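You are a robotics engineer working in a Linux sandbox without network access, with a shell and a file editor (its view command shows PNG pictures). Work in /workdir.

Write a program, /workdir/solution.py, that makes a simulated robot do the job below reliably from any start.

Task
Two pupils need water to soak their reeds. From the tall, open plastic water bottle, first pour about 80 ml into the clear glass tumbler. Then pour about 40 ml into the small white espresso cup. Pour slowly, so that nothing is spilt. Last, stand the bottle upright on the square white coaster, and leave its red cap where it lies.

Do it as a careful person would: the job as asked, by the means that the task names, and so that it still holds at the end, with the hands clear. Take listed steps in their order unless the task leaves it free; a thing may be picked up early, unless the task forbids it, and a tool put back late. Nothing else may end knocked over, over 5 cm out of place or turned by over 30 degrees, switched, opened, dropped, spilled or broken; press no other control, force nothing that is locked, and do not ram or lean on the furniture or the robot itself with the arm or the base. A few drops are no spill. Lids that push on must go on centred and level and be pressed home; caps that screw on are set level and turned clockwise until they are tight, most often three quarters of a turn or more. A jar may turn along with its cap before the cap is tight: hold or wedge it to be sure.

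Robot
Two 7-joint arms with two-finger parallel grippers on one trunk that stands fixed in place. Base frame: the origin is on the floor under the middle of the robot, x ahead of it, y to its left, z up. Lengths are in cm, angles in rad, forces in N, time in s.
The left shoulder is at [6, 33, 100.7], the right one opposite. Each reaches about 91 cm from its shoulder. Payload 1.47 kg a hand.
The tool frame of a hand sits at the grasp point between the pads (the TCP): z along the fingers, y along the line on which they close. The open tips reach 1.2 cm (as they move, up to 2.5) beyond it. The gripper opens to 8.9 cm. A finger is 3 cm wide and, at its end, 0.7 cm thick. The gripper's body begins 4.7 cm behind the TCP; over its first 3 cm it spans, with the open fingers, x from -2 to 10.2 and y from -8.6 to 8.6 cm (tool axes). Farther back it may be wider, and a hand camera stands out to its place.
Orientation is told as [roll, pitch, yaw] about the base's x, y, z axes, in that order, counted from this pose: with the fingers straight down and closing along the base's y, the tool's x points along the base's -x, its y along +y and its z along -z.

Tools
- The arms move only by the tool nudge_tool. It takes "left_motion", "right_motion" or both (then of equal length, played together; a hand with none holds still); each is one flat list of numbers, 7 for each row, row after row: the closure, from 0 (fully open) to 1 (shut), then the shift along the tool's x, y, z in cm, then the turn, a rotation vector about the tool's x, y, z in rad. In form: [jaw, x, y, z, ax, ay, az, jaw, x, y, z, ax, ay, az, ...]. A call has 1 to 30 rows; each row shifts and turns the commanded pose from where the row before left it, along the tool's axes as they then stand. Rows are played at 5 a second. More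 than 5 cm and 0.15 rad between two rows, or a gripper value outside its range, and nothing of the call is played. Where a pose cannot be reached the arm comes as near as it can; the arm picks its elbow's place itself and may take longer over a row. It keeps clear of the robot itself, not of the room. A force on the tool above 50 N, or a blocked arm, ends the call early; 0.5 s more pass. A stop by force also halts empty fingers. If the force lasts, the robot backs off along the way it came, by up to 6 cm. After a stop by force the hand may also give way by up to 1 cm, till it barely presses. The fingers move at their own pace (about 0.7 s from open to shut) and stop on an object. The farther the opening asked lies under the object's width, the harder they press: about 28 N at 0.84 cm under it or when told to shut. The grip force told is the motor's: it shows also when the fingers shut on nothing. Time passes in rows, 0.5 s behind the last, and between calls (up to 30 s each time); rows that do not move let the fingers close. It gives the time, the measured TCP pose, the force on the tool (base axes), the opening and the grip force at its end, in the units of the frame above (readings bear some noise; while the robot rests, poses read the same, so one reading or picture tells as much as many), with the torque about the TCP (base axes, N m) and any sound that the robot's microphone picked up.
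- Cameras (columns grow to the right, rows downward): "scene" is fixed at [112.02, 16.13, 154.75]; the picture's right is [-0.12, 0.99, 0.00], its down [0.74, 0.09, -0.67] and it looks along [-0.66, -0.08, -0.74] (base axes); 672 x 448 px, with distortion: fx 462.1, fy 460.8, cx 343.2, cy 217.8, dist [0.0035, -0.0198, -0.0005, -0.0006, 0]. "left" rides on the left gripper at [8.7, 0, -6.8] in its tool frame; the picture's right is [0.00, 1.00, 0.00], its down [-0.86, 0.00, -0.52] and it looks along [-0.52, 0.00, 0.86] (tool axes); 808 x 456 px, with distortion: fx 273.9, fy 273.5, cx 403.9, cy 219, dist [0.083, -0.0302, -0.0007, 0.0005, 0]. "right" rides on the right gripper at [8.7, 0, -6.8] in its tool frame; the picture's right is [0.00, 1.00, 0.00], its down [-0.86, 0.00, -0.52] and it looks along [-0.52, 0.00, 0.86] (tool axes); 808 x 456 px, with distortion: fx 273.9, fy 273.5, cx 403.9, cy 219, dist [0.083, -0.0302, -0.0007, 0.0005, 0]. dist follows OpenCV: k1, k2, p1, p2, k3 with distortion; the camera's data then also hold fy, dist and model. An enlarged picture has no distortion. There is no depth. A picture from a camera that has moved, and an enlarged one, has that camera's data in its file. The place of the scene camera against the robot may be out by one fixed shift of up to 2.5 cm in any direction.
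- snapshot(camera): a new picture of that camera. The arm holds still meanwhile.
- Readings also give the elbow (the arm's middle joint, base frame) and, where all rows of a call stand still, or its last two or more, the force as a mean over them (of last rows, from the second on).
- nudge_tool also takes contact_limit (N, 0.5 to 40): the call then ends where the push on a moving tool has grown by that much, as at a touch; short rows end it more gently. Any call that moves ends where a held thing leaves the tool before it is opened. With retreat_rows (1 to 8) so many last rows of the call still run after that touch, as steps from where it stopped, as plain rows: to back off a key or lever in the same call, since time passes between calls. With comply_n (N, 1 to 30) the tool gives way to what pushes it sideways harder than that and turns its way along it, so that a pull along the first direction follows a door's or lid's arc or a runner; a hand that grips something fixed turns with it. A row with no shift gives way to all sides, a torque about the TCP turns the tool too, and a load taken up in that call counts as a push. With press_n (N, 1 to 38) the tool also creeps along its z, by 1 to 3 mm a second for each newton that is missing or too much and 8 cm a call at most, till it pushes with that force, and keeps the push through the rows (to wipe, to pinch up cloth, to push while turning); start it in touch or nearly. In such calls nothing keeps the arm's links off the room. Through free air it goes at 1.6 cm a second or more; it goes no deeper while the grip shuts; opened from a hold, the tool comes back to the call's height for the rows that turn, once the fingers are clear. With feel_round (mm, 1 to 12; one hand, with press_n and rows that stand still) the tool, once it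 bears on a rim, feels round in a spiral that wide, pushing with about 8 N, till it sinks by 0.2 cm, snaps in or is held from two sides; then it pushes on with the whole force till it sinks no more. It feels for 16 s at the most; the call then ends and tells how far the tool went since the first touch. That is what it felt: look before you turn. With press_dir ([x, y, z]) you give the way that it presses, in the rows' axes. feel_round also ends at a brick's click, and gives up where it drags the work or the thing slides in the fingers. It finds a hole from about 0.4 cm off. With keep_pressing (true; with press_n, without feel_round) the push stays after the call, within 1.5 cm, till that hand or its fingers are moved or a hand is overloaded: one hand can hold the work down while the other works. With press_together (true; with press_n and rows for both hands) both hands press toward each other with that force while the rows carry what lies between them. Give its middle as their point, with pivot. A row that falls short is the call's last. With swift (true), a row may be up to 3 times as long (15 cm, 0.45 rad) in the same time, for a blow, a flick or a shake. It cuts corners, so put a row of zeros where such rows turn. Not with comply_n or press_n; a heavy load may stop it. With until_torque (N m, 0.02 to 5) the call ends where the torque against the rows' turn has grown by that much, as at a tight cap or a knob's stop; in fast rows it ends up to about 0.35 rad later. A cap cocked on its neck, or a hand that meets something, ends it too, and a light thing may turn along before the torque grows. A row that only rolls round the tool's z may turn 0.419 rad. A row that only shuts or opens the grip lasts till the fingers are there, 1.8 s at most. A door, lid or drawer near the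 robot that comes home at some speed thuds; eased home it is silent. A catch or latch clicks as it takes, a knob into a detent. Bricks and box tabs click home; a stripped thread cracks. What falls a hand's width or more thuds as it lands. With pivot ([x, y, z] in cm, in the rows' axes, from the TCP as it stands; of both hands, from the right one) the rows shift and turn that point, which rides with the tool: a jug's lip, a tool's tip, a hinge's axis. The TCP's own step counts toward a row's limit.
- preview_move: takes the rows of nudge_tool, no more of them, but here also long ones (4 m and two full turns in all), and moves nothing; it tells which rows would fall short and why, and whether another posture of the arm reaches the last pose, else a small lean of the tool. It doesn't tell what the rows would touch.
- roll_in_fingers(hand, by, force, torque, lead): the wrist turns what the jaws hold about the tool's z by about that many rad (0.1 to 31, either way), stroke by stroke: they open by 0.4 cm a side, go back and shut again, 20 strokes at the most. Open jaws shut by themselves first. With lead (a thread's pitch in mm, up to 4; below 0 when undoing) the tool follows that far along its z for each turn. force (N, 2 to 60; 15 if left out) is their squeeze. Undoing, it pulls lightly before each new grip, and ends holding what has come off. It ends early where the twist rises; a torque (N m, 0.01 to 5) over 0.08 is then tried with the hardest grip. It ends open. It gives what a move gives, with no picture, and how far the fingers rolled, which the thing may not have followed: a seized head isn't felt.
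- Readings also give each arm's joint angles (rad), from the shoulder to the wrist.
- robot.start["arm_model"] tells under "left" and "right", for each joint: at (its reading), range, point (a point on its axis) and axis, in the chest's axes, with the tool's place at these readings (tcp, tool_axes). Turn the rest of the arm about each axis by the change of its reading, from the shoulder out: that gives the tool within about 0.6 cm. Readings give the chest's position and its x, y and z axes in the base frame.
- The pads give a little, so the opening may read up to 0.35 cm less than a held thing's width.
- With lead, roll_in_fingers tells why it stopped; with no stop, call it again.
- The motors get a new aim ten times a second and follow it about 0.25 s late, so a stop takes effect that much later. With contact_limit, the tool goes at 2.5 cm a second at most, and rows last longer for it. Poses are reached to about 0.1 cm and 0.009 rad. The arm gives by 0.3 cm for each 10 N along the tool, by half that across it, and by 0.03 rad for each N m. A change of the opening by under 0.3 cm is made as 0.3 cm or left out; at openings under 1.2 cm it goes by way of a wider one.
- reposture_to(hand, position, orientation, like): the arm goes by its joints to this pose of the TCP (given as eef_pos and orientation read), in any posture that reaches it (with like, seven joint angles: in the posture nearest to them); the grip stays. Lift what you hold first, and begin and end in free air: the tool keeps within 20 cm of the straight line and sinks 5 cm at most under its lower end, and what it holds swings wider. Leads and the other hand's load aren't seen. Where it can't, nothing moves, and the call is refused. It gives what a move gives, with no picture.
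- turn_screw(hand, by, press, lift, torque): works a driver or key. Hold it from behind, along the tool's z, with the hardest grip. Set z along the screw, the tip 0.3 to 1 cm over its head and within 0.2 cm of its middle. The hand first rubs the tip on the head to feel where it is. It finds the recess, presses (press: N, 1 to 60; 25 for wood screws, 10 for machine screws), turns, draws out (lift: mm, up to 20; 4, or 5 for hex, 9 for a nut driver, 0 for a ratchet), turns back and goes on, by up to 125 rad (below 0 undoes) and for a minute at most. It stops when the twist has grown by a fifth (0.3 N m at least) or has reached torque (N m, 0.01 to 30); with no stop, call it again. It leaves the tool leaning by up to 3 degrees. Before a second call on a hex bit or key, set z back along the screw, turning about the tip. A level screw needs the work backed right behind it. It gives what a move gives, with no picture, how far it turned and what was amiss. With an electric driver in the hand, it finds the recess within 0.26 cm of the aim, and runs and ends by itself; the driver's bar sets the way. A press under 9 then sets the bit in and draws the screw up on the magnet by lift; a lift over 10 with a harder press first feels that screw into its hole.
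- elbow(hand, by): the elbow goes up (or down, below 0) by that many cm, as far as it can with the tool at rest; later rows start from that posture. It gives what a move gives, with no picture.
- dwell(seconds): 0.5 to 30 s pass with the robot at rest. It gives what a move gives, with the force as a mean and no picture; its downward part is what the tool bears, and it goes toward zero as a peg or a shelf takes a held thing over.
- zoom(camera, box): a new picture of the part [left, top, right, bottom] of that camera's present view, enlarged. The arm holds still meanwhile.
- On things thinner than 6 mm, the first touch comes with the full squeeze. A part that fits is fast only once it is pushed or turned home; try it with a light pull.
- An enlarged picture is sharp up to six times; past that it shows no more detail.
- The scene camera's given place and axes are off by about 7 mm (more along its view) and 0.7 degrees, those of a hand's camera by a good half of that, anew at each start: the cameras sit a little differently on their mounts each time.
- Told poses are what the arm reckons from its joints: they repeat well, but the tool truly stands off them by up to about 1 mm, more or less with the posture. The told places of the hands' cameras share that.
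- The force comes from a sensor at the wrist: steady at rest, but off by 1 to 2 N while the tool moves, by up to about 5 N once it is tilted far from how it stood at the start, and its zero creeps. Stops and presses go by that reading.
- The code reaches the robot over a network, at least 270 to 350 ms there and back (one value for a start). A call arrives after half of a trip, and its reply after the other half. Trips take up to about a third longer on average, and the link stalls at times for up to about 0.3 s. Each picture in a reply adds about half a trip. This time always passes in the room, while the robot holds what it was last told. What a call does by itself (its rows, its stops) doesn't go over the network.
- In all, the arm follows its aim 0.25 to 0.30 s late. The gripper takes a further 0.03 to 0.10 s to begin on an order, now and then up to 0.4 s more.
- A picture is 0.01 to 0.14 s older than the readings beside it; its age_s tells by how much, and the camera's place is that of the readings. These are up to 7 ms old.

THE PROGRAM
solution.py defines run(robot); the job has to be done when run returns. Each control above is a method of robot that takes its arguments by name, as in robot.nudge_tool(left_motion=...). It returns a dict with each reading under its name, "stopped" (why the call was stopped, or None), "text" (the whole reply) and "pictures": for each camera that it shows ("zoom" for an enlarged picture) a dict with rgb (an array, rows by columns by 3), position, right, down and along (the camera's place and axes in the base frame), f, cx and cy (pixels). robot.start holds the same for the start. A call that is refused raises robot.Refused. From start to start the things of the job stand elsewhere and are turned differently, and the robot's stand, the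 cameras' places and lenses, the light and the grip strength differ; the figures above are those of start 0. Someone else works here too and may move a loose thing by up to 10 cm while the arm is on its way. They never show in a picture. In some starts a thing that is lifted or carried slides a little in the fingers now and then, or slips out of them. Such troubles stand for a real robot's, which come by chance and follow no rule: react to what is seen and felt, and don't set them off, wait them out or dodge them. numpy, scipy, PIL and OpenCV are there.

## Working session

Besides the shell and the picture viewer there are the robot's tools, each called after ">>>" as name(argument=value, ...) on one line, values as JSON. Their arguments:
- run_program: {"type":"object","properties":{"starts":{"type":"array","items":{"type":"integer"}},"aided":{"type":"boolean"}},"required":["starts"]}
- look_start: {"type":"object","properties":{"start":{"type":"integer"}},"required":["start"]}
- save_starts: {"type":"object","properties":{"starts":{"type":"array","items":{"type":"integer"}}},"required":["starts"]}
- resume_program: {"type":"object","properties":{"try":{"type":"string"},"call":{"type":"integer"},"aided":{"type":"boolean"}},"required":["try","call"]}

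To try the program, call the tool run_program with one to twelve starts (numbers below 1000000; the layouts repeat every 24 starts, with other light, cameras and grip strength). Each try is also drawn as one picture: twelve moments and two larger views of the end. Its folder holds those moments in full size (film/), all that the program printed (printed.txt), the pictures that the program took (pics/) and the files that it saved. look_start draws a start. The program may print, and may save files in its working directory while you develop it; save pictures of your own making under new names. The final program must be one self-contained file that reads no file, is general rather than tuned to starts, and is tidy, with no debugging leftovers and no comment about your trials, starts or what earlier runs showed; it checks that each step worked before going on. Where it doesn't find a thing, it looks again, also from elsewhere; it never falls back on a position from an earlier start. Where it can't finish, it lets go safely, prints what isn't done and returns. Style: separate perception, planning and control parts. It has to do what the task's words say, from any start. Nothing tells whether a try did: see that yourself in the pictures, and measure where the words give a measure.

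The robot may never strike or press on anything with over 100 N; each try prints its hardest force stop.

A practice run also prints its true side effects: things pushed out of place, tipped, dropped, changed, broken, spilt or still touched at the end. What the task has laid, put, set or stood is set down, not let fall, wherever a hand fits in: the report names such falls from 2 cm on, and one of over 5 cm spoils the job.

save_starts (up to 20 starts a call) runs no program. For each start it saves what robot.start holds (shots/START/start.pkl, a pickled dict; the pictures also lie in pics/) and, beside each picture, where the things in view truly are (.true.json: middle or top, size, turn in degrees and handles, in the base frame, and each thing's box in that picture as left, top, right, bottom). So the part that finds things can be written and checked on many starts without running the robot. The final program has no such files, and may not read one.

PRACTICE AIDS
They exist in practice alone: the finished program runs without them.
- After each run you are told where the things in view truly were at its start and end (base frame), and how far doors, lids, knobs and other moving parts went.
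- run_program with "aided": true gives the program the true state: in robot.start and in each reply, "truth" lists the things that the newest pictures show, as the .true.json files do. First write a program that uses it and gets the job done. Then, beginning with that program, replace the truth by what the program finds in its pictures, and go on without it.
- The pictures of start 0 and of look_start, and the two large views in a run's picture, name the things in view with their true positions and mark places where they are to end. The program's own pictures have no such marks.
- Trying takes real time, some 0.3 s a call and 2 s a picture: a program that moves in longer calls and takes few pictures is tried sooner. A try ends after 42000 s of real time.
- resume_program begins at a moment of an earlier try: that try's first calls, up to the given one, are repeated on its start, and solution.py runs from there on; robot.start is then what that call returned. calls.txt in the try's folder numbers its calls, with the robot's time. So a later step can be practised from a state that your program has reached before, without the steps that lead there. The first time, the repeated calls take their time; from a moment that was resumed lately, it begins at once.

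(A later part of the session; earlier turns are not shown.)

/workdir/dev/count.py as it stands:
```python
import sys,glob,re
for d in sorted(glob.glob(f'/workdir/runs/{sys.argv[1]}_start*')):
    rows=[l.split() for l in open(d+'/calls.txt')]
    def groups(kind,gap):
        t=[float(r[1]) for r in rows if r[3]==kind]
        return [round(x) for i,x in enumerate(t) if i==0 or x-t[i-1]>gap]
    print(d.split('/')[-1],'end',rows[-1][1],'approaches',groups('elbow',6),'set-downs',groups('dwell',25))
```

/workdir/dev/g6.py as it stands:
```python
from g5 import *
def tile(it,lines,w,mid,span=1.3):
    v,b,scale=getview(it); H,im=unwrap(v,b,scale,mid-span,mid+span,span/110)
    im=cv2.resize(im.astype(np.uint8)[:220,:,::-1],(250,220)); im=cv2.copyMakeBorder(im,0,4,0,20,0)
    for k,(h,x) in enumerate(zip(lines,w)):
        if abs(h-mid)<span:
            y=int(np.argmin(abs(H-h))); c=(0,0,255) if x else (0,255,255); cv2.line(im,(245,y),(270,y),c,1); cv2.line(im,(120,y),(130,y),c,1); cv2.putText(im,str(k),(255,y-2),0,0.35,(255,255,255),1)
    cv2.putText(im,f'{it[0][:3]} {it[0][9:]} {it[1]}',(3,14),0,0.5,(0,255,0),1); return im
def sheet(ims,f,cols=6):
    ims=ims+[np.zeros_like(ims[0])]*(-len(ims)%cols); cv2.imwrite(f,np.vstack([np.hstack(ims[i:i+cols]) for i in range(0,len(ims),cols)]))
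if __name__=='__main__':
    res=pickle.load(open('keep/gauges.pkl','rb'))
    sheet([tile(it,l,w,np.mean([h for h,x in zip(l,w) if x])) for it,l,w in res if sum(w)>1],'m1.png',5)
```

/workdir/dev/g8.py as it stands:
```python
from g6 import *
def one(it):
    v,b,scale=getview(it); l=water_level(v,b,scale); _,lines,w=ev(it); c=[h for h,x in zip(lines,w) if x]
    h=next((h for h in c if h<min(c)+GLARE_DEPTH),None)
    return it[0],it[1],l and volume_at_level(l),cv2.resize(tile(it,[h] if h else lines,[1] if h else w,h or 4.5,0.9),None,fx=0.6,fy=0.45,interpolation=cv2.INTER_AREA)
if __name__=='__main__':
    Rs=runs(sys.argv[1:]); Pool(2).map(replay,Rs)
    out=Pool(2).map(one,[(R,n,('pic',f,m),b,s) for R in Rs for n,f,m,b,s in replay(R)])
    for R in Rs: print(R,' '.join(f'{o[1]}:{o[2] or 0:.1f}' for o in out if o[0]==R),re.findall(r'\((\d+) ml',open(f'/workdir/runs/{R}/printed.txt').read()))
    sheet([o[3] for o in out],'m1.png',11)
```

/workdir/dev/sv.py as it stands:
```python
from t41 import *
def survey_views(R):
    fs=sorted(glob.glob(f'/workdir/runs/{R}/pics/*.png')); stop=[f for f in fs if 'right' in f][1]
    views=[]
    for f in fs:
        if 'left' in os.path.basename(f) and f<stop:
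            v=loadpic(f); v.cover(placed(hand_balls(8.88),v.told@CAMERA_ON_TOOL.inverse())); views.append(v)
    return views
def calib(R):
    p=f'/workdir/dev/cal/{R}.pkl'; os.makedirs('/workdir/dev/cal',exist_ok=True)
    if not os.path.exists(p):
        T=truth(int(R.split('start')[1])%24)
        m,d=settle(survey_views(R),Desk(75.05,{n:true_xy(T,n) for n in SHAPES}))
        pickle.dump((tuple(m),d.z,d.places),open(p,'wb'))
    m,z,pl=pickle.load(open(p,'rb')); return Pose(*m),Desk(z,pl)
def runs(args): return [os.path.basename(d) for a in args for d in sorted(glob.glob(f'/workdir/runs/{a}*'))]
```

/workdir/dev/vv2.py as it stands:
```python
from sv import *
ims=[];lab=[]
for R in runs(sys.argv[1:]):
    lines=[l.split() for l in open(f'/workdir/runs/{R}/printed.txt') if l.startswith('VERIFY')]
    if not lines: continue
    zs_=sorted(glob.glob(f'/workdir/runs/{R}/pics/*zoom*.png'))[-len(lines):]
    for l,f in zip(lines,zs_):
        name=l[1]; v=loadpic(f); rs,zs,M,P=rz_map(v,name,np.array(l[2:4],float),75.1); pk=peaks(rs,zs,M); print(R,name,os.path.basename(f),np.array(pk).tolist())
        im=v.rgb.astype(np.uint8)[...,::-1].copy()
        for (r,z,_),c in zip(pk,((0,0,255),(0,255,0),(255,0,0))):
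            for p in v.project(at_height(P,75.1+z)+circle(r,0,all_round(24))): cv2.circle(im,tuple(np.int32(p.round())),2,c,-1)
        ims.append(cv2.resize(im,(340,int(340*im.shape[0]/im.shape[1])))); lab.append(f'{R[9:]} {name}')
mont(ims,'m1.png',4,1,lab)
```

```bash
cd /workdir/dev; cat > after.sh <<'E'
#!/bin/bash
cd /workdir/dev
for d in ../runs/$1_*; do n=$(basename $d); mkdir -p keep/pics/$n; cp -al $d/pics/. keep/pics/$n/; done
python count.py $1 | tee keep/count$1.txt
python g8.py $1_ | tee keep/g$1.txt; cp m1.png keep/g_$1.png
python lv.py $1_ | tail -n +4 | tee keep/lv$1.txt; cp m1.png keep/m1_$1.png; cp m2.png keep/m2_$1.png
E
chmod +x after.sh; n=$(ls ../runs | tail -1 | cut -c1-3); ./after.sh $n
```

```text
029_start900535 end 359.1 approaches [63] set-downs [342]
029_start963749 end 338.2 approaches [63] set-downs [321]
029_start900535 055:229.0 059:229.5 079:159.7 082:158.6 100:148.7 103:147.8 122:118.5 125:117.7 143:108.7 146:109.3 ['81', '40']
029_start963749 055:252.9 059:253.4 091:176.4 094:176.3 114:143.6 117:143.9 134:136.0 137:135.3 ['77', '40']
('029_start900535', 'tumbler', '095_left.json', 1.34, [[3.57, 2.96, 0.59], [3.41, 1.4, 0.57], [3.41, 3.44, 0.54]])
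('029_start963749', 'tumbler', '086_left.json', 1.8, [[3.44, 3.46, 0.62], [3.29, 3.86, 0.52], [3.53, 1.78, 0.44]])
('029_start900535', 'cup', '137_left.json', 1.58, [[2.48, 3.88, 0.56], [1.61, 1.82, 0.3], [1.36, 2.7, 0.3]])
('029_start963749', 'cup', '129_left.json', 1.57, [[2.49, 3.6, 0.6], [2.16, 4.9, 0.36], [1.62, 1.5, 0.28]])
```

>>> run_program(starts=[981075,163317,361070,435007,27564,218680,203662,156018,9650,13117,384632,195149])

```text
start 981075: the program ran to its end; ended at 299 s after 116 calls; force stops 0; side effects: none; picture: runs/030_start981075/film.png
truly, at the start (base frame, cm): water bottle middle [64.4, -1.1, 85.6], turned 7.0 degrees; tumbler middle [81.5, 20.3, 79.9], turned -57.0 degrees; espresso cup middle [70.2, 16.5, 78.1], turned -45.0 degrees; coaster middle [50.2, -2.8, 75.1], turned 57.0 degrees; cork phone stand middle [57.3, -12.7, 81.6], turned 60.0 degrees; glasses case middle [59.0, 7.4, 76.8], turned 53.0 degrees
truly, at the end (base frame, cm): water bottle middle [50.2, -3.1, 85.9], turned 6.0 degrees; tumbler middle [81.5, 20.3, 79.9], turned -57.0 degrees; espresso cup middle [70.2, 16.5, 78.1], turned -45.0 degrees; coaster middle [50.2, -2.8, 75.1], turned 57.0 degrees; glasses case middle [59.0, 7.4, 76.8], turned 53.0 degrees; cork phone stand middle [57.3, -12.7, 81.6], turned 60.0 degrees; computer mouse middle [70.0, -14.2, 76.8], turned 145.0 degrees
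truly, parts that move: black laptop print key slides from 0 (shut) to 2 (open) mm: -0 at the start, -0 to -0 on the way, -0 at the end; black laptop backup key slides from 0 (shut) to 2 (open) mm: -0 at the start, -0 to -0 on the way, -0 at the end; black laptop send key slides from 0 (shut) to 2 (open) mm: -0 at the start, -0 to -0 on the way, -0 at the end; black laptop end key slides from 0 (shut) to 2 (open) mm: -0 at the start, -0 to -0 on the way, -0 at the end; black laptop right key slides from 0 (shut) to 2 (open) mm: -0 at the start, -0 to -0 on the way, -0 at the end; black laptop delete key slides from 0 (shut) to 2 (open) mm: -0 at the start, -0 to -0 on the way, -0 at the end; black laptop enter key slides from 0 (shut) to 2 (open) mm: -0 at the start, -0 to -0 on the way, -0 at the end; black laptop power button slides from 0 (shut) to 2 (open) mm: -0 at the start, -0 to -0 on the way, -0 at the end
Done: 80 ml into the tumbler (75 ml poured).
Done: 40 ml into the cup (38 ml poured).
Done: the bottle stood on the coaster.

start 163317: the program ran to its end; ended at 346 s after 133 calls; force stops 0; side effects: none; picture: runs/030_start163317/film.png
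truly, at the start (base frame, cm): water bottle middle [66.3, 0.8, 85.6], turned 84.0 degrees; tumbler middle [90.2, 16.1, 79.9], turned -70.0 degrees; espresso cup middle [76.3, 21.0, 78.1], turned -143.0 degrees; coaster middle [50.2, -2.8, 75.1], turned 57.0 degrees; cork phone stand middle [57.3, -12.7, 81.6], turned 60.0 degrees; glasses case middle [59.0, 7.4, 76.8], turned 53.0 degrees
truly, at the end (base frame, cm): water bottle middle [50.1, -3.0, 85.9], turned 72.0 degrees; tumbler middle [90.2, 16.1, 79.9], turned -70.0 degrees; espresso cup middle [76.3, 21.0, 78.1], turned -143.0 degrees; coaster middle [50.2, -2.8, 75.1], turned 57.0 degrees; glasses case middle [59.0, 7.4, 76.8], turned 53.0 degrees; cork phone stand middle [57.3, -12.7, 81.6], turned 60.0 degrees; computer mouse middle [70.0, -14.2, 76.8], turned 145.0 degrees
truly, parts that move: black laptop print key slides from 0 (shut) to 2 (open) mm: -0 at the start, -0 to -0 on the way, -0 at the end; black laptop backup key slides from 0 (shut) to 2 (open) mm: -0 at the start, -0 to -0 on the way, -0 at the end; black laptop power button slides from 0 (shut) to 2 (open) mm: -0 at the start, -0 to -0 on the way, -0 at the end; black laptop send key slides from 0 (shut) to 2 (open) mm: -0 at the start, -0 to -0 on the way, -0 at the end; black laptop end key slides from 0 (shut) to 2 (open) mm: -0 at the start, -0 to -0 on the way, -0 at the end; black laptop right key slides from 0 (shut) to 2 (open) mm: -0 at the start, -0 to -0 on the way, -0 at the end; black laptop delete key slides from 0 (shut) to 2 (open) mm: -0 at the start, -0 to -0 on the way, -0 at the end; gaming chair left armrest slides from 0 (shut) to 70 (open) mm: -0 at the start, -0 to -0 on the way, -0 at the end
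Done: 80 ml into the tumbler (82 ml poured).
Done: 40 ml into the cup (40 ml poured).
Done: the bottle stood on the coaster.

start 361070: the program ran to its end; ended at 337 s after 136 calls; force stops 0; side effects: none; picture: runs/030_start361070/film.png
truly, at the start (base frame, cm): water bottle middle [65.8, -1.3, 85.6], turned 169.0 degrees; tumbler middle [81.0, 20.9, 79.9], turned 111.0 degrees; espresso cup middle [91.3, 14.8, 78.1], turned -119.0 degrees; coaster middle [50.2, -2.8, 75.1], turned 57.0 degrees; cork phone stand middle [57.3, -12.7, 81.6], turned 60.0 degrees
truly, at the end (base frame, cm): water bottle middle [50.3, -3.1, 85.9], turned 159.0 degrees; tumbler middle [81.0, 20.9, 79.9], turned 111.0 degrees; espresso cup middle [91.3, 14.8, 78.1], turned -119.0 degrees; coaster middle [50.2, -2.8, 75.1], turned 57.0 degrees; glasses case middle [59.0, 7.4, 76.8], turned 53.0 degrees; cork phone stand middle [57.3, -12.7, 81.6], turned 60.0 degrees; computer mouse middle [70.0, -14.2, 76.8], turned 145.0 degrees
truly, parts that move: black laptop print key slides from 0 (shut) to 2 (open) mm: -0 at the start, -0 to -0 on the way, -0 at the end; black laptop backup key slides from 0 (shut) to 2 (open) mm: -0 at the start, -0 to -0 on the way, -0 at the end; black laptop power button slides from 0 (shut) to 2 (open) mm: -0 at the start, -0 to -0 on the way, -0 at the end; black laptop send key slides from 0 (shut) to 2 (open) mm: -0 at the start, -0 to -0 on the way, -0 at the end; black laptop end key slides from 0 (shut) to 2 (open) mm: -0 at the start, -0 to -0 on the way, -0 at the end; black laptop right key slides from 0 (shut) to 2 (open) mm: -0 at the start, -0 to -0 on the way, -0 at the end; black laptop delete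 key slides from 0 (shut) to 2 (open) mm: -0 at the start, -0 to -0 on the way, -0 at the end; gaming chair left armrest slides from 0 (shut) to 70 (open) mm: -0 at the start, -0 to -0 on the way, -0 at the end
Done: 80 ml into the tumbler (80 ml poured).
Done: 40 ml into the cup (39 ml poured).
Done: the bottle stood on the coaster.

start 435007: the program ran to its end; ended at 356 s after 154 calls; force stops 0; side effects: none; picture: runs/030_start435007/film.png
truly, at the start (base frame, cm): water bottle middle [79.8, -1.5, 85.6], turned -27.0 degrees; tumbler middle [85.0, 9.3, 79.9], turned -34.0 degrees; espresso cup middle [87.7, 26.1, 78.1], turned -92.0 degrees; coaster middle [57.3, -2.8, 75.1], turned 57.0 degrees
truly, at the end (base frame, cm): water bottle middle [57.1, -3.0, 85.9], turned -34.0 degrees; tumbler middle [85.0, 9.3, 79.9], turned -34.0 degrees; espresso cup middle [87.7, 26.1, 78.1], turned -92.0 degrees; coaster middle [57.3, -2.8, 75.1], turned 57.0 degrees; cork phone stand middle [64.3, -12.7, 81.6], turned 60.0 degrees; glasses case middle [66.1, 7.4, 76.8], turned 53.0 degrees; computer mouse middle [77.1, -14.2, 76.8], turned 145.0 degrees
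truly, parts that move: black laptop end key slides from 0 (shut) to 2 (open) mm: -0 at the start, -0 to -0 on the way, -0 at the end; black laptop send key slides from 0 (shut) to 2 (open) mm: -0 at the start, -0 to -0 on the way, -0 at the end; black laptop backup key slides from 0 (shut) to 2 (open) mm: -0 at the start, -0 to -0 on the way, -0 at the end; black laptop print key slides from 0 (shut) to 2 (open) mm: -0 at the start, -0 to -0 on the way, -0 at the end; black laptop right key slides from 0 (shut) to 2 (open) mm: -0 at the start, -0 to -0 on the way, -0 at the end; black laptop power button slides from 0 (shut) to 2 (open) mm: -0 at the start, -0 to -0 on the way, -0 at the end; black laptop down key slides from 0 (shut) to 2 (open) mm: -0 at the start, -0 to -0 on the way, -0 at the end; gaming chair left armrest slides from 0 (shut) to 70 (open) mm: -0 at the start, -0 to -0 on the way, -0 at the end
Done: 80 ml into the tumbler (78 ml poured).
Done: 40 ml into the cup (37 ml poured).
Done: the bottle stood on the coaster.

start 27564: the program ran to its end; ended at 387 s after 164 calls; force stops 0; side effects: none; picture: runs/030_start27564/film.png
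truly, at the start (base frame, cm): water bottle middle [71.2, -3.7, 85.6], turned 171.0 degrees; tumbler middle [81.9, 4.4, 79.9], turned 140.0 degrees; espresso cup middle [84.5, 20.4, 78.1], turned 168.0 degrees; coaster middle [53.7, -6.4, 75.1], turned 57.0 degrees
truly, at the end (base frame, cm): water bottle middle [53.7, -6.7, 85.9], turned 156.0 degrees; tumbler middle [81.9, 4.4, 79.9], turned 140.0 degrees; espresso cup middle [84.5, 20.4, 78.1], turned 168.0 degrees; coaster middle [53.7, -6.4, 75.1], turned 57.0 degrees; glasses case middle [62.6, 3.9, 76.8], turned 53.0 degrees; cork phone stand middle [60.8, -16.3, 81.6], turned 60.0 degrees; computer mouse middle [73.5, -17.7, 76.8], turned 145.0 degrees
truly, parts that move: black laptop end key slides from 0 (shut) to 2 (open) mm: -0 at the start, -0 to -0 on the way, -0 at the end; black laptop send key slides from 0 (shut) to 2 (open) mm: -0 at the start, -0 to -0 on the way, -0 at the end; black laptop backup key slides from 0 (shut) to 2 (open) mm: -0 at the start, -0 to -0 on the way, -0 at the end; black laptop print key slides from 0 (shut) to 2 (open) mm: -0 at the start, -0 to -0 on the way, -0 at the end; black laptop power button slides from 0 (shut) to 2 (open) mm: -0 at the start, -0 to -0 on the way, -0 at the end; black laptop right key slides from 0 (shut) to 2 (open) mm: -0 at the start, -0 to -0 on the way, -0 at the end; black laptop down key slides from 0 (shut) to 2 (open) mm: -0 at the start, -0 to -0 on the way, -0 at the end; gaming chair left armrest slides from 0 (shut) to 70 (open) mm: -0 at the start, -0 to -0 on the way, -0 at the end
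Done: 80 ml into the tumbler (77 ml poured).
Done: 40 ml into the cup (41 ml poured).
Done: the bottle stood on the coaster.

start 218680: the program ran to its end; ended at 499 s after 219 calls; force stops 0; side effects: none; picture: runs/030_start218680/film.png
truly, at the start (base frame, cm): water bottle middle [61.2, 0.3, 85.6], turned -72.0 degrees; tumbler middle [84.8, 18.0, 79.9], turned 56.0 degrees; espresso cup middle [74.1, 25.1, 78.1], turned 4.0 degrees; coaster middle [46.7, 0.7, 75.1], turned 57.0 degrees; cork phone stand middle [53.7, -9.2, 81.6], turned 60.0 degrees; glasses case middle [55.5, 10.9, 76.8], turned 53.0 degrees
truly, at the end (base frame, cm): water bottle middle [46.6, 0.5, 85.9], turned -69.0 degrees; tumbler middle [84.8, 18.0, 79.9], turned 56.0 degrees; espresso cup middle [74.1, 25.1, 78.1], turned 4.0 degrees; coaster middle [46.7, 0.7, 75.1], turned 57.0 degrees; glasses case middle [55.5, 10.9, 76.8], turned 53.0 degrees; cork phone stand middle [53.7, -9.2, 81.6], turned 60.0 degrees; computer mouse middle [66.5, -10.6, 76.8], turned 145.0 degrees; bottle cap middle [75.0, -2.8, 75.8], turned 45.0 degrees
truly, parts that move: black laptop print key slides from 0 (shut) to 2 (open) mm: -0 at the start, -0 to -0 on the way, -0 at the end; black laptop backup key slides from 0 (shut) to 2 (open) mm: -0 at the start, -0 to -0 on the way, -0 at the end; black laptop power button slides from 0 (shut) to 2 (open) mm: -0 at the start, -0 to -0 on the way, -0 at the end; black laptop send key slides from 0 (shut) to 2 (open) mm: -0 at the start, -0 to -0 on the way, -0 at the end; black laptop end key slides from 0 (shut) to 2 (open) mm: -0 at the start, -0 to -0 on the way, -0 at the end; black laptop right key slides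 from 0 (shut) to 2 (open) mm: -0 at the start, -0 to -0 on the way, -0 at the end; black laptop lid turns from 0 (shut) to 130 (open) degrees: 101 at the start, 101 to 101 on the way, 101 at the end; black laptop delete key slides from 0 (shut) to 2 (open) mm: -0 at the start, -0 to -0 on the way, -0 at the end
Done: 80 ml into the tumbler (79 ml poured).
Done: 40 ml into the cup (38 ml poured).
Done: the bottle stood on the coaster.

start 203662: the program ran to its end; ended at 293 s after 116 calls; force stops 0; side effects: none; picture: runs/030_start203662/film.png
truly, at the start (base frame, cm): water bottle middle [72.5, -0.9, 85.6], turned 158.0 degrees; tumbler middle [89.7, 14.2, 79.9], turned -145.0 degrees; espresso cup middle [79.5, 7.0, 78.1], turned -78.0 degrees; coaster middle [50.2, -2.8, 75.1], turned 57.0 degrees; cork phone stand middle [57.3, -12.7, 81.6], turned 60.0 degrees; glasses case middle [59.0, 7.4, 76.8], turned 53.0 degrees
truly, at the end (base frame, cm): water bottle middle [50.0, -3.2, 85.9], turned 146.0 degrees; tumbler middle [89.7, 14.2, 79.9], turned -145.0 degrees; espresso cup middle [79.5, 7.0, 78.1], turned -78.0 degrees; coaster middle [50.2, -2.8, 75.1], turned 57.0 degrees; glasses case middle [59.0, 7.4, 76.8], turned 53.0 degrees; cork phone stand middle [57.3, -12.7, 81.6], turned 60.0 degrees; computer mouse middle [70.0, -14.2, 76.8], turned 145.0 degrees
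truly, parts that move: black laptop print key slides from 0 (shut) to 2 (open) mm: -0 at the start, -0 to -0 on the way, -0 at the end; black laptop backup key slides from 0 (shut) to 2 (open) mm: -0 at the start, -0 to -0 on the way, -0 at the end; black laptop power button slides from 0 (shut) to 2 (open) mm: -0 at the start, -0 to -0 on the way, -0 at the end; black laptop send key slides from 0 (shut) to 2 (open) mm: -0 at the start, -0 to -0 on the way, -0 at the end; black laptop end key slides from 0 (shut) to 2 (open) mm: -0 at the start, -0 to -0 on the way, -0 at the end; black laptop right key slides from 0 (shut) to 2 (open) mm: -0 at the start, -0 to -0 on the way, -0 at the end; black laptop delete key slides from 0 (shut) to 2 (open) mm: -0 at the start, -0 to -0 on the way, -0 at the end; black laptop down key slides from 0 (shut) to 2 (open) mm: -0 at the start, -0 to -0 on the way, -0 at the end
Done: 80 ml into the tumbler (84 ml poured).
Done: 40 ml into the cup (42 ml poured).
Done: the bottle stood on the coaster.

start 156018: the program ran to its end; ended at 342 s after 133 calls; force stops 0; side effects: none; picture: runs/030_start156018/film.png
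truly, at the start (base frame, cm): water bottle middle [61.3, -0.5, 85.6], turned -85.0 degrees; tumbler middle [86.7, 21.2, 79.9], turned -70.0 degrees; espresso cup middle [70.1, 19.3, 78.1], turned -156.0 degrees; coaster middle [46.7, 0.7, 75.1], turned 57.0 degrees; cork phone stand middle [53.7, -9.2, 81.6], turned 60.0 degrees; glasses case middle [55.5, 10.9, 76.8], turned 53.0 degrees
truly, at the end (base frame, cm): water bottle middle [46.6, 0.6, 85.9], turned -84.0 degrees; tumbler middle [86.7, 21.2, 79.9], turned -70.0 degrees; espresso cup middle [70.1, 19.3, 78.1], turned -156.0 degrees; coaster middle [46.7, 0.7, 75.1], turned 57.0 degrees; glasses case middle [55.5, 10.9, 76.8], turned 53.0 degrees; cork phone stand middle [53.7, -9.2, 81.6], turned 60.0 degrees; computer mouse middle [66.5, -10.6, 76.8], turned 145.0 degrees; bottle cap middle [75.0, -2.8, 75.8], turned 45.0 degrees
truly, parts that move: black laptop print key slides from 0 (shut) to 2 (open) mm: -0 at the start, -0 to -0 on the way, -0 at the end; black laptop backup key slides from 0 (shut) to 2 (open) mm: -0 at the start, -0 to -0 on the way, -0 at the end; black laptop power button slides from 0 (shut) to 2 (open) mm: -0 at the start, -0 to -0 on the way, -0 at the end; black laptop send key slides from 0 (shut) to 2 (open) mm: -0 at the start, -0 to -0 on the way, -0 at the end; black laptop end key slides from 0 (shut) to 2 (open) mm: -0 at the start, -0 to -0 on the way, -0 at the end; black laptop right key slides from 0 (shut) to 2 (open) mm: -0 at the start, -0 to -0 on the way, -0 at the end; black laptop lid turns from 0 (shut) to 130 (open) degrees: 101 at the start, 101 to 101 on the way, 101 at the end; black laptop delete key slides from 0 (shut) to 2 (open) mm: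 -0 at the start, -0 to -0 on the way, -0 at the end
Done: 80 ml into the tumbler (75 ml poured).
Done: 40 ml into the cup (40 ml poured).
Done: the bottle stood on the coaster.

start 9650: the program ran to its end; ended at 307 s after 119 calls; force stops 0; side effects: none; picture: runs/030_start9650/film.png
truly, at the start (base frame, cm): water bottle middle [74.6, -1.5, 85.6], turned 18.0 degrees; tumbler middle [85.3, 5.9, 79.9], turned 14.0 degrees; espresso cup middle [85.8, 22.4, 78.1], turned 83.0 degrees; coaster middle [50.1, -8.1, 75.1], turned 51.0 degrees; cork phone stand middle [64.3, -12.7, 81.6], turned 60.0 degrees
truly, at the end (base frame, cm): water bottle middle [50.2, -8.3, 85.9], turned 2.0 degrees; tumbler middle [85.3, 5.9, 79.9], turned 14.0 degrees; espresso cup middle [85.8, 22.4, 78.1], turned 83.0 degrees; coaster middle [50.1, -8.1, 75.1], turned 51.0 degrees; cork phone stand middle [64.3, -12.7, 81.6], turned 60.0 degrees; glasses case middle [66.1, 7.4, 76.8], turned 53.0 degrees; computer mouse middle [77.1, -14.2, 76.8], turned 145.0 degrees
truly, parts that move: black laptop end key slides from 0 (shut) to 2 (open) mm: -0 at the start, -0 to -0 on the way, -0 at the end; black laptop send key slides from 0 (shut) to 2 (open) mm: -0 at the start, -0 to -0 on the way, -0 at the end; black laptop backup key slides from 0 (shut) to 2 (open) mm: -0 at the start, -0 to -0 on the way, -0 at the end; black laptop print key slides from 0 (shut) to 2 (open) mm: -0 at the start, -0 to -0 on the way, -0 at the end; black laptop right key slides from 0 (shut) to 2 (open) mm: -0 at the start, -0 to -0 on the way, -0 at the end; black laptop down key slides from 0 (shut) to 2 (open) mm: -0 at the start, -0 to -0 on the way,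 -0 at the end; black laptop power button slides from 0 (shut) to 2 (open) mm: -0 at the start, -0 to -0 on the way, -0 at the end; gaming chair left armrest slides from 0 (shut) to 70 (open) mm: -0 at the start, -0 to -0 on the way, -0 at the end
Done: 80 ml into the tumbler (74 ml poured).
Done: 40 ml into the cup (41 ml poured).
Done: the bottle stood on the coaster.

start 13117: the program ran to its end; ended at 307 s after 140 calls; force stops 0; side effects: none; picture: runs/030_start13117/film.png
truly, at the start (base frame, cm): water bottle middle [71.6, -0.5, 85.6], turned 25.0 degrees; tumbler middle [91.1, 15.3, 79.9], turned -17.0 degrees; espresso cup middle [83.0, 4.2, 78.1], turned -59.0 degrees; coaster middle [53.7, -6.4, 75.1], turned 57.0 degrees; glasses case middle [62.6, 3.9, 76.8], turned 53.0 degrees; cork phone stand middle [60.8, -16.3, 81.6], turned 60.0 degrees
truly, at the end (base frame, cm): water bottle middle [53.4, -6.4, 85.9], turned 5.0 degrees; tumbler middle [91.1, 15.3, 79.9], turned -17.0 degrees; espresso cup middle [83.0, 4.2, 78.1], turned -59.0 degrees; coaster middle [53.7, -6.4, 75.1], turned 57.0 degrees; glasses case middle [62.6, 3.9, 76.8], turned 53.0 degrees; cork phone stand middle [60.8, -16.3, 81.6], turned 60.0 degrees; computer mouse middle [73.5, -17.7, 76.8], turned 145.0 degrees; bottle cap middle [82.0, -9.9, 75.8], turned 45.0 degrees
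truly, parts that move: black laptop end key slides from 0 (shut) to 2 (open) mm: -0 at the start, -0 to -0 on the way, -0 at the end; black laptop send key slides from 0 (shut) to 2 (open) mm: -0 at the start, -0 to -0 on the way, -0 at the end; black laptop backup key slides from 0 (shut) to 2 (open) mm: -0 at the start, -0 to -0 on the way, -0 at the end; black laptop print key slides from 0 (shut) to 2 (open) mm: -0 at the start, -0 to -0 on the way, -0 at the end; black laptop power button slides from 0 (shut) to 2 (open) mm: -0 at the start, -0 to -0 on the way, -0 at the end; black laptop right key slides from 0 (shut) to 2 (open) mm: -0 at the start, -0 to -0 on the way, -0 at the end; gaming chair left armrest slides from 0 (shut) to 70 (open) mm: -0 at the start, -0 to -0 on the way, -0 at the end; black laptop down key slides from 0 (shut) to 2 (open) mm: -0 at the start, -0 to -0 on the way, -0 at the end
Done: 80 ml into the tumbler (79 ml poured).
Done: 40 ml into the cup (43 ml poured).
Done: the bottle stood on the coaster.

start 384632: the program ran to its end; ended at 575 s after 263 calls; force stops 0; side effects: none; picture: runs/030_start384632/film.png
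truly, at the start (base frame, cm): water bottle middle [68.8, -2.8, 85.6], turned -127.0 degrees; tumbler middle [79.9, 10.3, 79.9], turned -29.0 degrees; espresso cup middle [82.9, 24.2, 78.1], turned -164.0 degrees; coaster middle [53.7, 0.7, 75.1], turned 57.0 degrees; cork phone stand middle [60.8, -9.2, 81.6], turned 60.0 degrees; glasses case middle [62.6, 11.0, 76.8], turned 53.0 degrees
truly, at the end (base frame, cm): water bottle middle [53.8, 0.6, 85.9], turned -112.0 degrees; tumbler middle [79.9, 10.3, 79.9], turned -29.0 degrees; espresso cup middle [82.9, 24.2, 78.1], turned -164.0 degrees; coaster middle [53.7, 0.7, 75.1], turned 57.0 degrees; glasses case middle [62.6, 11.0, 76.8], turned 53.0 degrees; cork phone stand middle [60.8, -9.2, 81.6], turned 60.0 degrees; computer mouse middle [73.5, -10.6, 76.8], turned 145.0 degrees
truly, parts that move: black laptop power button slides from 0 (shut) to 2 (open) mm: -0 at the start, -0 to -0 on the way, -0 at the end; black laptop print key slides from 0 (shut) to 2 (open) mm: -0 at the start, -0 to -0 on the way, -0 at the end; black laptop backup key slides from 0 (shut) to 2 (open) mm: -0 at the start, -0 to -0 on the way, -0 at the end; black laptop send key slides from 0 (shut) to 2 (open) mm: -0 at the start, -0 to -0 on the way, -0 at the end; black laptop end key slides from 0 (shut) to 2 (open) mm: -0 at the start, -0 to -0 on the way, -0 at the end; black laptop delete key slides from 0 (shut) to 2 (open) mm: -0 at the start, -0 to -0 on the way, -0 at the end; black laptop right key slides from 0 (shut) to 2 (open) mm: -0 at the start, -0 to -0 on the way, -0 at the end; black laptop down key slides from 0 (shut) to 2 (open) mm: -0 at the start, -0 to -0 on the way, -0 at the end
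Done: 80 ml into the tumbler (77 ml poured).
Done: 40 ml into the cup (42 ml poured).
Done: the bottle stood on the coaster.

start 195149: the program ran to its end; ended at 293 s after 116 calls; force stops 0; side effects: none; picture: runs/030_start195149/film.png
truly, at the start (base frame, cm): water bottle middle [66.0, -3.3, 85.6], turned -21.0 degrees; tumbler middle [72.7, 17.4, 79.9], turned 77.0 degrees; espresso cup middle [90.2, 19.4, 78.1], turned -153.0 degrees; coaster middle [50.2, -2.8, 75.1], turned 57.0 degrees; cork phone stand middle [57.3, -12.7, 81.6], turned 60.0 degrees; glasses case middle [59.0, 7.4, 76.8], turned 53.0 degrees
truly, at the end (base frame, cm): water bottle middle [50.0, -2.9, 85.9], turned -13.0 degrees; tumbler middle [72.7, 17.4, 79.9], turned 77.0 degrees; espresso cup middle [90.2, 19.4, 78.1], turned -153.0 degrees; coaster middle [50.2, -2.8, 75.1], turned 57.0 degrees; glasses case middle [59.0, 7.4, 76.8], turned 53.0 degrees; cork phone stand middle [57.3, -12.7, 81.6], turned 60.0 degrees; computer mouse middle [70.0, -14.2, 76.8], turned 145.0 degrees
truly, parts that move: black laptop print key slides from 0 (shut) to 2 (open) mm: -0 at the start, -0 to -0 on the way, -0 at the end; black laptop backup key slides from 0 (shut) to 2 (open) mm: -0 at the start, -0 to -0 on the way, -0 at the end; black laptop power button slides from 0 (shut) to 2 (open) mm: -0 at the start, -0 to -0 on the way, -0 at the end; black laptop send key slides from 0 (shut) to 2 (open) mm: -0 at the start, -0 to -0 on the way, -0 at the end; black laptop end key slides from 0 (shut) to 2 (open) mm: -0 at the start, -0 to -0 on the way, -0 at the end; black laptop right key slides from 0 (shut) to 2 (open) mm: -0 at the start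, -0 to -0 on the way, -0 at the end; black laptop delete key slides from 0 (shut) to 2 (open) mm: -0 at the start, -0 to -0 on the way, -0 at the end; gaming chair left armrest slides from 0 (shut) to 70 (open) mm: -0 at the start, -0 to -0 on the way, -0 at the end
Done: 80 ml into the tumbler (80 ml poured).
Done: 40 ml into the cup (42 ml poured).
Done: the bottle stood on the coaster.
```

```bash
cd /workdir/dev; n=$(ls ../runs | tail -1 | cut -c1-3); ./after.sh $n
```

```text
030_start13117 end 306.4 approaches [62, 186] set-downs [164, 289]
030_start156018 end 341.3 approaches [62] set-downs [325]
030_start163317 end 346.0 approaches [63] set-downs [329]
030_start195149 end 292.6 approaches [62] set-downs [276]
030_start203662 end 292.5 approaches [62] set-downs [275]
030_start218680 end 498.9 approaches [64, 299, 369] set-downs [279, 347, 482]
030_start27564 end 386.9 approaches [62, 161] set-downs [139, 370]
030_start361070 end 337.2 approaches [62] set-downs [320]
030_start384632 end 574.4 approaches [65, 252, 371, 495] set-downs [231, 349, 473, 557]
030_start435007 end 355.6 approaches [62, 228] set-downs [207, 338]
030_start9650 end 306.5 approaches [64] set-downs [289]
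030_start981075 end 298.4 approaches [63] set-downs [281]
030_start13117 055:247.7 059:246.9 126:167.8 129:167.2 147:125.3 150:124.7 ['79', '43']
030_start156018 055:215.8 058:215.8 079:141.0 082:139.5 101:111.4 104:110.3 121:104.0 124:103.7 141:100.2 144:99.6 ['75', '40']
030_start163317 055:276.5 059:276.4 079:202.2 082:202.9 100:194.0 103:193.8 122:163.4 125:163.4 142:153.7 145:154.2 ['82', '40']
030_start195149 055:275.5 058:275.9 079:195.0 082:195.7 101:163.1 104:163.6 122:153.8 125:154.1 ['80', '42']
030_start203662 055:279.8 059:279.5 079:196.1 082:195.8 101:163.7 104:162.2 121:153.2 124:153.0 ['84', '42']
030_start218680 055:277.5 059:277.5 079:0.0 082:210.1 086:209.8 103:198.6 106:198.5 214:187.8 217:188.3 234:161.0 237:160.5 ['79', '38']
030_start27564 055:264.2 059:264.6 135:187.9 138:187.7 156:158.7 159:158.4 175:146.8 179:147.4 ['77', '41']
030_start361070 055:288.6 058:288.6 079:215.8 082:215.8 101:208.9 104:209.2 124:174.3 127:173.9 145:169.9 148:169.3 ['80', '39']
030_start384632 055:225.5 058:225.5 077:149.1 081:148.9 099:0.0 102:0.0 106:113.4 155:115.1 216:115.0 219:115.6 283:107.5 286:107.7 ['77', '42']
030_start435007 055:270.5 059:270.8 079:193.4 082:192.3 160:0.0 164:155.3 167:155.4 ['78', '37']
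030_start9650 056:278.3 060:278.2 080:0.0 083:203.8 087:203.4 106:171.5 109:172.5 127:162.4 130:163.0 ['74', '41']
030_start981075 055:228.1 059:227.9 079:152.4 082:152.1 101:124.3 104:125.8 121:114.6 124:114.8 ['75', '38']
('030_start13117', 'tumbler', '074_left.json', 2.25, [[3.49, 3.54, 0.57], [3.51, 3.04, 0.52], [3.55, 1.68, 0.47]])
('030_start156018', 'tumbler', '074_left.json', 1.82, [[3.43, 3.58, 0.62], [3.47, 1.76, 0.42], [3.45, 2.24, 0.41]])
('030_start163317', 'tumbler', '095_left.json', 1.98, [[3.31, 4.1, 0.49], [3.53, 3.56, 0.48], [3.45, 4.08, 0.48]])
('030_start195149', 'tumbler', '074_left.json', 2.47, [[3.38, 3.96, 0.66], [3.22, 2.56, 0.55], [3.19, 4.68, 0.53]])
('030_start203662', 'tumbler', '074_left.json', 2.05, [[3.45, 3.76, 0.6], [3.55, 3.52, 0.59], [3.27, 2.32, 0.37]])
('030_start218680', 'tumbler', '098_left.json', 1.59, [[3.61, 2.78, 0.55], [3.45, 3.26, 0.47], [3.43, 1.78, 0.41]])
('030_start27564', 'tumbler', '130_left.json', 2.44, [[3.33, 4.12, 0.59], [3.41, 3.84, 0.59], [3.42, 3.18, 0.54]])
('030_start361070', 'tumbler', '096_left.json', 1.73, [[3.39, 3.86, 0.53], [3.29, 2.68, 0.38], [3.43, 2.32, 0.36]])
('030_start384632', 'tumbler', '074_left.json', 2.17, [[3.38, 3.88, 0.62], [3.22, 2.54, 0.56], [3.23, 4.44, 0.54]])
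('030_start435007', 'tumbler', '074_left.json', 1.76, [[3.4, 3.74, 0.49], [3.17, 4.56, 0.46], [3.46, 2.24, 0.44]])
('030_start9650', 'tumbler', '074_left.json', 1.71, [[3.26, 4.04, 0.47], [3.24, 2.84, 0.41], [3.38, 1.32, 0.32]])
('030_start981075', 'tumbler', '074_left.json', 2.16, [[3.32, 4.12, 0.62], [3.14, 4.68, 0.49], [3.39, 1.58, 0.45]])
('030_start13117', 'cup', '142_left.json', 1.66, [[2.49, 3.6, 0.61], [1.63, 1.54, 0.31], [1.4, 2.56, 0.3]])
('030_start156018', 'cup', '136_left.json', 1.65, [[2.46, 3.78, 0.66], [1.47, 2.36, 0.34], [1.62, 1.68, 0.31]])
('030_start163317', 'cup', '137_left.json', 1.55, [[2.47, 3.8, 0.62], [1.61, 1.76, 0.36], [2.08, 4.9, 0.36]])
('030_start195149', 'cup', '117_left.json', 1.62, [[2.49, 3.76, 0.59], [2.45, 4.74, 0.49], [1.63, 1.66, 0.36]])
('030_start203662', 'cup', '116_left.json', 1.47, [[2.47, 4.1, 0.59], [1.48, 2.48, 0.31], [1.62, 1.9, 0.31]])
('030_start218680', 'cup', '230_left.json', 1.68, [[2.46, 3.78, 0.59], [2.43, 4.58, 0.54], [1.45, 2.54, 0.31]])
('030_start27564', 'cup', '171_left.json', 1.62, [[2.49, 3.84, 0.6], [1.38, 3.08, 0.28], [1.44, 2.58, 0.28]])
('030_start361070', 'cup', '139_left.json', 1.56, [[2.43, 4.56, 0.5], [2.49, 3.64, 0.45], [1.63, 1.96, 0.33]])
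('030_start384632', 'cup', '230_left.json', 1.67, [[2.48, 3.76, 0.67], [1.62, 1.62, 0.3], [1.44, 2.54, 0.29]])
('030_start435007', 'cup', '155_left.json', 1.68, [[2.44, 3.48, 0.52], [2.58, 3.1, 0.52], [2.43, 4.26, 0.49]])
('030_start9650', 'cup', '122_left.json', 1.71, [[2.44, 3.86, 0.64], [1.43, 2.64, 0.3], [1.61, 1.7, 0.3]])
('030_start981075', 'cup', '116_left.json', 1.6, [[2.46, 3.78, 0.65], [1.46, 2.42, 0.4], [1.62, 1.6, 0.35]])
```

```bash
cd /workdir; cmp solution.py dev/final_v4.py && cp dev/measure_end.py solution.py; python - <<'E'
import cv2,glob,numpy as np
ims=[]
for f in sorted(glob.glob('runs/030_*/film.png')):
    im=cv2.imread(f)[600:1000,120:560].copy(); cv2.putText(im,f.split('start')[1].split('/')[0],(5,20),0,0.7,(0,255,0),2); ims.append(im)
cv2.imwrite('dev/keep/end030.png',np.vstack([np.hstack(ims[i:i+4]) for i in (0,4,8)]))
E
```

```text
(no output)
```

>>> resume_program(try="030_start203662", call=116, aided=true)

```text
start 203662: the program ran to its end; ended at 304 s after 8 calls; force stops 0; side effects: none; picture: runs/031_start203662/film.png
truly, at the start (base frame, cm): water bottle middle [72.5, -0.9, 85.6], turned 158.0 degrees; tumbler middle [89.7, 14.2, 79.9], turned -145.0 degrees; espresso cup middle [79.5, 7.0, 78.1], turned -78.0 degrees; coaster middle [50.2, -2.8, 75.1], turned 57.0 degrees; cork phone stand middle [57.3, -12.7, 81.6], turned 60.0 degrees; glasses case middle [59.0, 7.4, 76.8], turned 53.0 degrees
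truly, at the end (base frame, cm): water bottle middle [50.0, -3.2, 85.9], turned 146.0 degrees; tumbler middle [89.7, 14.2, 79.9], turned -145.0 degrees; espresso cup middle [79.5, 7.0, 78.1], turned -78.0 degrees; coaster middle [50.2, -2.8, 75.1], turned 57.0 degrees; glasses case middle [59.0, 7.4, 76.8], turned 53.0 degrees; mouse mat middle [80.6, 15.5, 75.1], turned 45.0 degrees; bottle cap middle [78.5, -6.4, 75.8], turned 45.0 degrees; cork phone stand middle [57.3, -12.7, 81.6], turned 60.0 degrees
truly, parts that move: black laptop print key slides from 0 (shut) to 2 (open) mm: -0 at the start, -0 to -0 on the way, -0 at the end; black laptop backup key slides from 0 (shut) to 2 (open) mm: -0 at the start, -0 to -0 on the way, -0 at the end; black laptop power button slides from 0 (shut) to 2 (open) mm: -0 at the start, -0 to -0 on the way, -0 at the end; black laptop send key slides from 0 (shut) to 2 (open) mm: -0 at the start, -0 to -0 on the way, -0 at the end; black laptop end key slides from 0 (shut) to 2 (open) mm: -0 at the start, -0 to -0 on the way, -0 at the end; black laptop right key slides from 0 (shut) to 2 (open) mm: -0 at the start, -0 to -0 on the way, -0 at the end; black laptop delete key slides from 0 (shut) to 2 (open) mm: -0 at the start, -0 to -0 on the way, -0 at the end; black laptop down key slides from 0 (shut) to 2 (open) mm: -0 at the start, -0 to -0 on the way, -0 at the end
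VERIFY tumbler 89.7 14.2
VERIFY cup 79.25050597101868 8.173777120880567
```

>>> resume_program(try="030_start361070", call=136, aided=true)

```text
start 361070: the program ran to its end; ended at 348 s after 8 calls; force stops 0; side effects: none; picture: runs/032_start361070/film.png
truly, at the start (base frame, cm): water bottle middle [65.8, -1.3, 85.6], turned 169.0 degrees; tumbler middle [81.0, 20.9, 79.9], turned 111.0 degrees; espresso cup middle [91.3, 14.8, 78.1], turned -119.0 degrees; coaster middle [50.2, -2.8, 75.1], turned 57.0 degrees; cork phone stand middle [57.3, -12.7, 81.6], turned 60.0 degrees
truly, at the end (base frame, cm): water bottle middle [50.3, -3.1, 85.9], turned 159.0 degrees; tumbler middle [81.0, 20.9, 79.9], turned 111.0 degrees; espresso cup middle [91.3, 14.8, 78.1], turned -119.0 degrees; coaster middle [50.2, -2.8, 75.1], turned 57.0 degrees; mouse mat middle [80.6, 15.5, 75.1], turned 45.0 degrees; glasses case middle [59.0, 7.4, 76.8], turned 53.0 degrees; bottle cap middle [78.5, -6.4, 75.8], turned 45.0 degrees
truly, parts that move: black laptop print key slides from 0 (shut) to 2 (open) mm: -0 at the start, -0 to -0 on the way, -0 at the end; black laptop backup key slides from 0 (shut) to 2 (open) mm: -0 at the start, -0 to -0 on the way, -0 at the end; black laptop power button slides from 0 (shut) to 2 (open) mm: -0 at the start, -0 to -0 on the way, -0 at the end; black laptop send key slides from 0 (shut) to 2 (open) mm: -0 at the start, -0 to -0 on the way, -0 at the end; black laptop end key slides from 0 (shut) to 2 (open) mm: -0 at the start, -0 to -0 on the way, -0 at the end; black laptop right key slides from 0 (shut) to 2 (open) mm: -0 at the start, -0 to -0 on the way, -0 at the end; black laptop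 delete key slides from 0 (shut) to 2 (open) mm: -0 at the start, -0 to -0 on the way, -0 at the end; gaming chair left armrest slides from 0 (shut) to 70 (open) mm: -0 at the start, -0 to -0 on the way, -0 at the end
VERIFY tumbler 81.0 20.9
VERIFY cup 91.8817715442956 15.849543648567275
```

>>> resume_program(try="030_start218680", call=219, aided=true)

```text
start 218680: the program ran to its end; ended at 510 s after 8 calls; force stops 0; side effects: none; picture: runs/033_start218680/film.png
truly, at the start (base frame, cm): water bottle middle [61.2, 0.3, 85.6], turned -72.0 degrees; tumbler middle [84.8, 18.0, 79.9], turned 56.0 degrees; espresso cup middle [74.1, 25.1, 78.1], turned 4.0 degrees; coaster middle [46.7, 0.7, 75.1], turned 57.0 degrees; cork phone stand middle [53.7, -9.2, 81.6], turned 60.0 degrees; glasses case middle [55.5, 10.9, 76.8], turned 53.0 degrees
truly, at the end (base frame, cm): water bottle middle [46.6, 0.5, 85.9], turned -69.0 degrees; tumbler middle [84.8, 18.0, 79.9], turned 56.0 degrees; espresso cup middle [74.1, 25.1, 78.1], turned 4.0 degrees; coaster middle [46.7, 0.7, 75.1], turned 57.0 degrees; glasses case middle [55.5, 10.9, 76.8], turned 53.0 degrees; mouse mat middle [77.1, 19.1, 75.1], turned 45.0 degrees
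truly, parts that move: black laptop print key slides from 0 (shut) to 2 (open) mm: -0 at the start, -0 to -0 on the way, -0 at the end; black laptop backup key slides from 0 (shut) to 2 (open) mm: -0 at the start, -0 to -0 on the way, -0 at the end; black laptop power button slides from 0 (shut) to 2 (open) mm: -0 at the start, -0 to -0 on the way, -0 at the end; black laptop send key slides from 0 (shut) to 2 (open) mm: -0 at the start, -0 to -0 on the way, -0 at the end; black laptop end key slides from 0 (shut) to 2 (open) mm: -0 at the start, -0 to -0 on the way, -0 at the end; black laptop lid turns from 0 (shut) to 130 (open) degrees: 101 at the start, 101 to 101 on the way, 101 at the end; black laptop delete key slides from 0 (shut) to 2 (open) mm: -0 at the start, -0 to -0 on the way, -0 at the end; black laptop enter key slides from 0 (shut) to 2 (open) mm: -0 at the start, -0 to -0 on the way, -0 at the end
VERIFY tumbler 84.8 18.0
VERIFY cup 72.9029231396882 25.01629223150705
```

>>> resume_program(try="030_start384632", call=263, aided=true)

```text
start 384632: the program ran to its end; ended at 584 s after 8 calls; force stops 0; side effects: none; picture: runs/034_start384632/film.png
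truly, at the start (base frame, cm): water bottle middle [68.8, -2.8, 85.6], turned -127.0 degrees; tumbler middle [79.9, 10.3, 79.9], turned -29.0 degrees; espresso cup middle [82.9, 24.2, 78.1], turned -164.0 degrees; coaster middle [53.7, 0.7, 75.1], turned 57.0 degrees; cork phone stand middle [60.8, -9.2, 81.6], turned 60.0 degrees; glasses case middle [62.6, 11.0, 76.8], turned 53.0 degrees
truly, at the end (base frame, cm): water bottle middle [53.8, 0.6, 85.9], turned -112.0 degrees; tumbler middle [79.9, 10.3, 79.9], turned -29.0 degrees; espresso cup middle [82.9, 24.2, 78.1], turned -164.0 degrees; coaster middle [53.7, 0.7, 75.1], turned 57.0 degrees; glasses case middle [62.6, 11.0, 76.8], turned 53.0 degrees; mouse mat middle [84.1, 19.1, 75.1], turned 45.0 degrees
truly, parts that move: black laptop power button slides from 0 (shut) to 2 (open) mm: -0 at the start, -0 to -0 on the way, -0 at the end; black laptop print key slides from 0 (shut) to 2 (open) mm: -0 at the start, -0 to -0 on the way, -0 at the end; black laptop backup key slides from 0 (shut) to 2 (open) mm: -0 at the start, -0 to -0 on the way, -0 at the end; black laptop send key slides from 0 (shut) to 2 (open) mm: -0 at the start, -0 to -0 on the way, -0 at the end; black laptop end key slides from 0 (shut) to 2 (open) mm: -0 at the start, -0 to -0 on the way, -0 at the end; black laptop delete key slides from 0 (shut) to 2 (open) mm: -0 at the start, -0 to -0 on the way, -0 at the end; black laptop right key slides from 0 (shut) to 2 (open) mm: -0 at the start, -0 to -0 on the way, -0 at the end; black laptop down key slides from 0 (shut) to 2 (open) mm: -0 at the start, -0 to -0 on the way, -0 at the end
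VERIFY tumbler 79.9 10.3
VERIFY cup 84.05351403512599 24.5307648269804
```

```bash
cd /workdir; cp dev/final_v4.py solution.py; cmp solution.py runs/030_start9650/solution.py && echo "restored, identical to the tested file"; cd dev; timeout 400 python vv2.py 031 032 033 034 | tee keep/far2.txt; cp m1.png keep/far2.png
```

```text
restored, identical to the tested file
031_start203662 tumbler 148_zoom.png [[3.27, 4.04, 0.6], [3.39, 3.88, 0.58], [2.24, 5.44, 0.38]]
031_start203662 cup 151_zoom.png [[2.5, 3.62, 0.62], [1.77, 4.64, 0.26], [1.3, 2.44, 0.26]]
032_start361070 tumbler 172_zoom.png [[3.34, 3.9, 0.52], [2.86, 4.54, 0.46], [2.34, 5.22, 0.38]]
032_start361070 cup 175_zoom.png [[2.5, 3.46, 0.61], [2.3, 4.4, 0.39], [2.33, 4.76, 0.37]]
033_start218680 tumbler 261_zoom.png [[3.18, 4.06, 0.49], [2.98, 4.36, 0.46], [2.45, 5.08, 0.37]]
033_start218680 cup 264_zoom.png [[2.49, 3.36, 0.59], [2.36, 4.4, 0.4], [2.32, 4.74, 0.4]]
034_start384632 tumbler 309_zoom.png [[3.16, 4.08, 0.54], [3.33, 3.84, 0.53], [2.37, 5.14, 0.41]]
034_start384632 cup 312_zoom.png [[2.49, 3.56, 0.63], [2.35, 4.82, 0.37], [1.76, 4.58, 0.3]]
```

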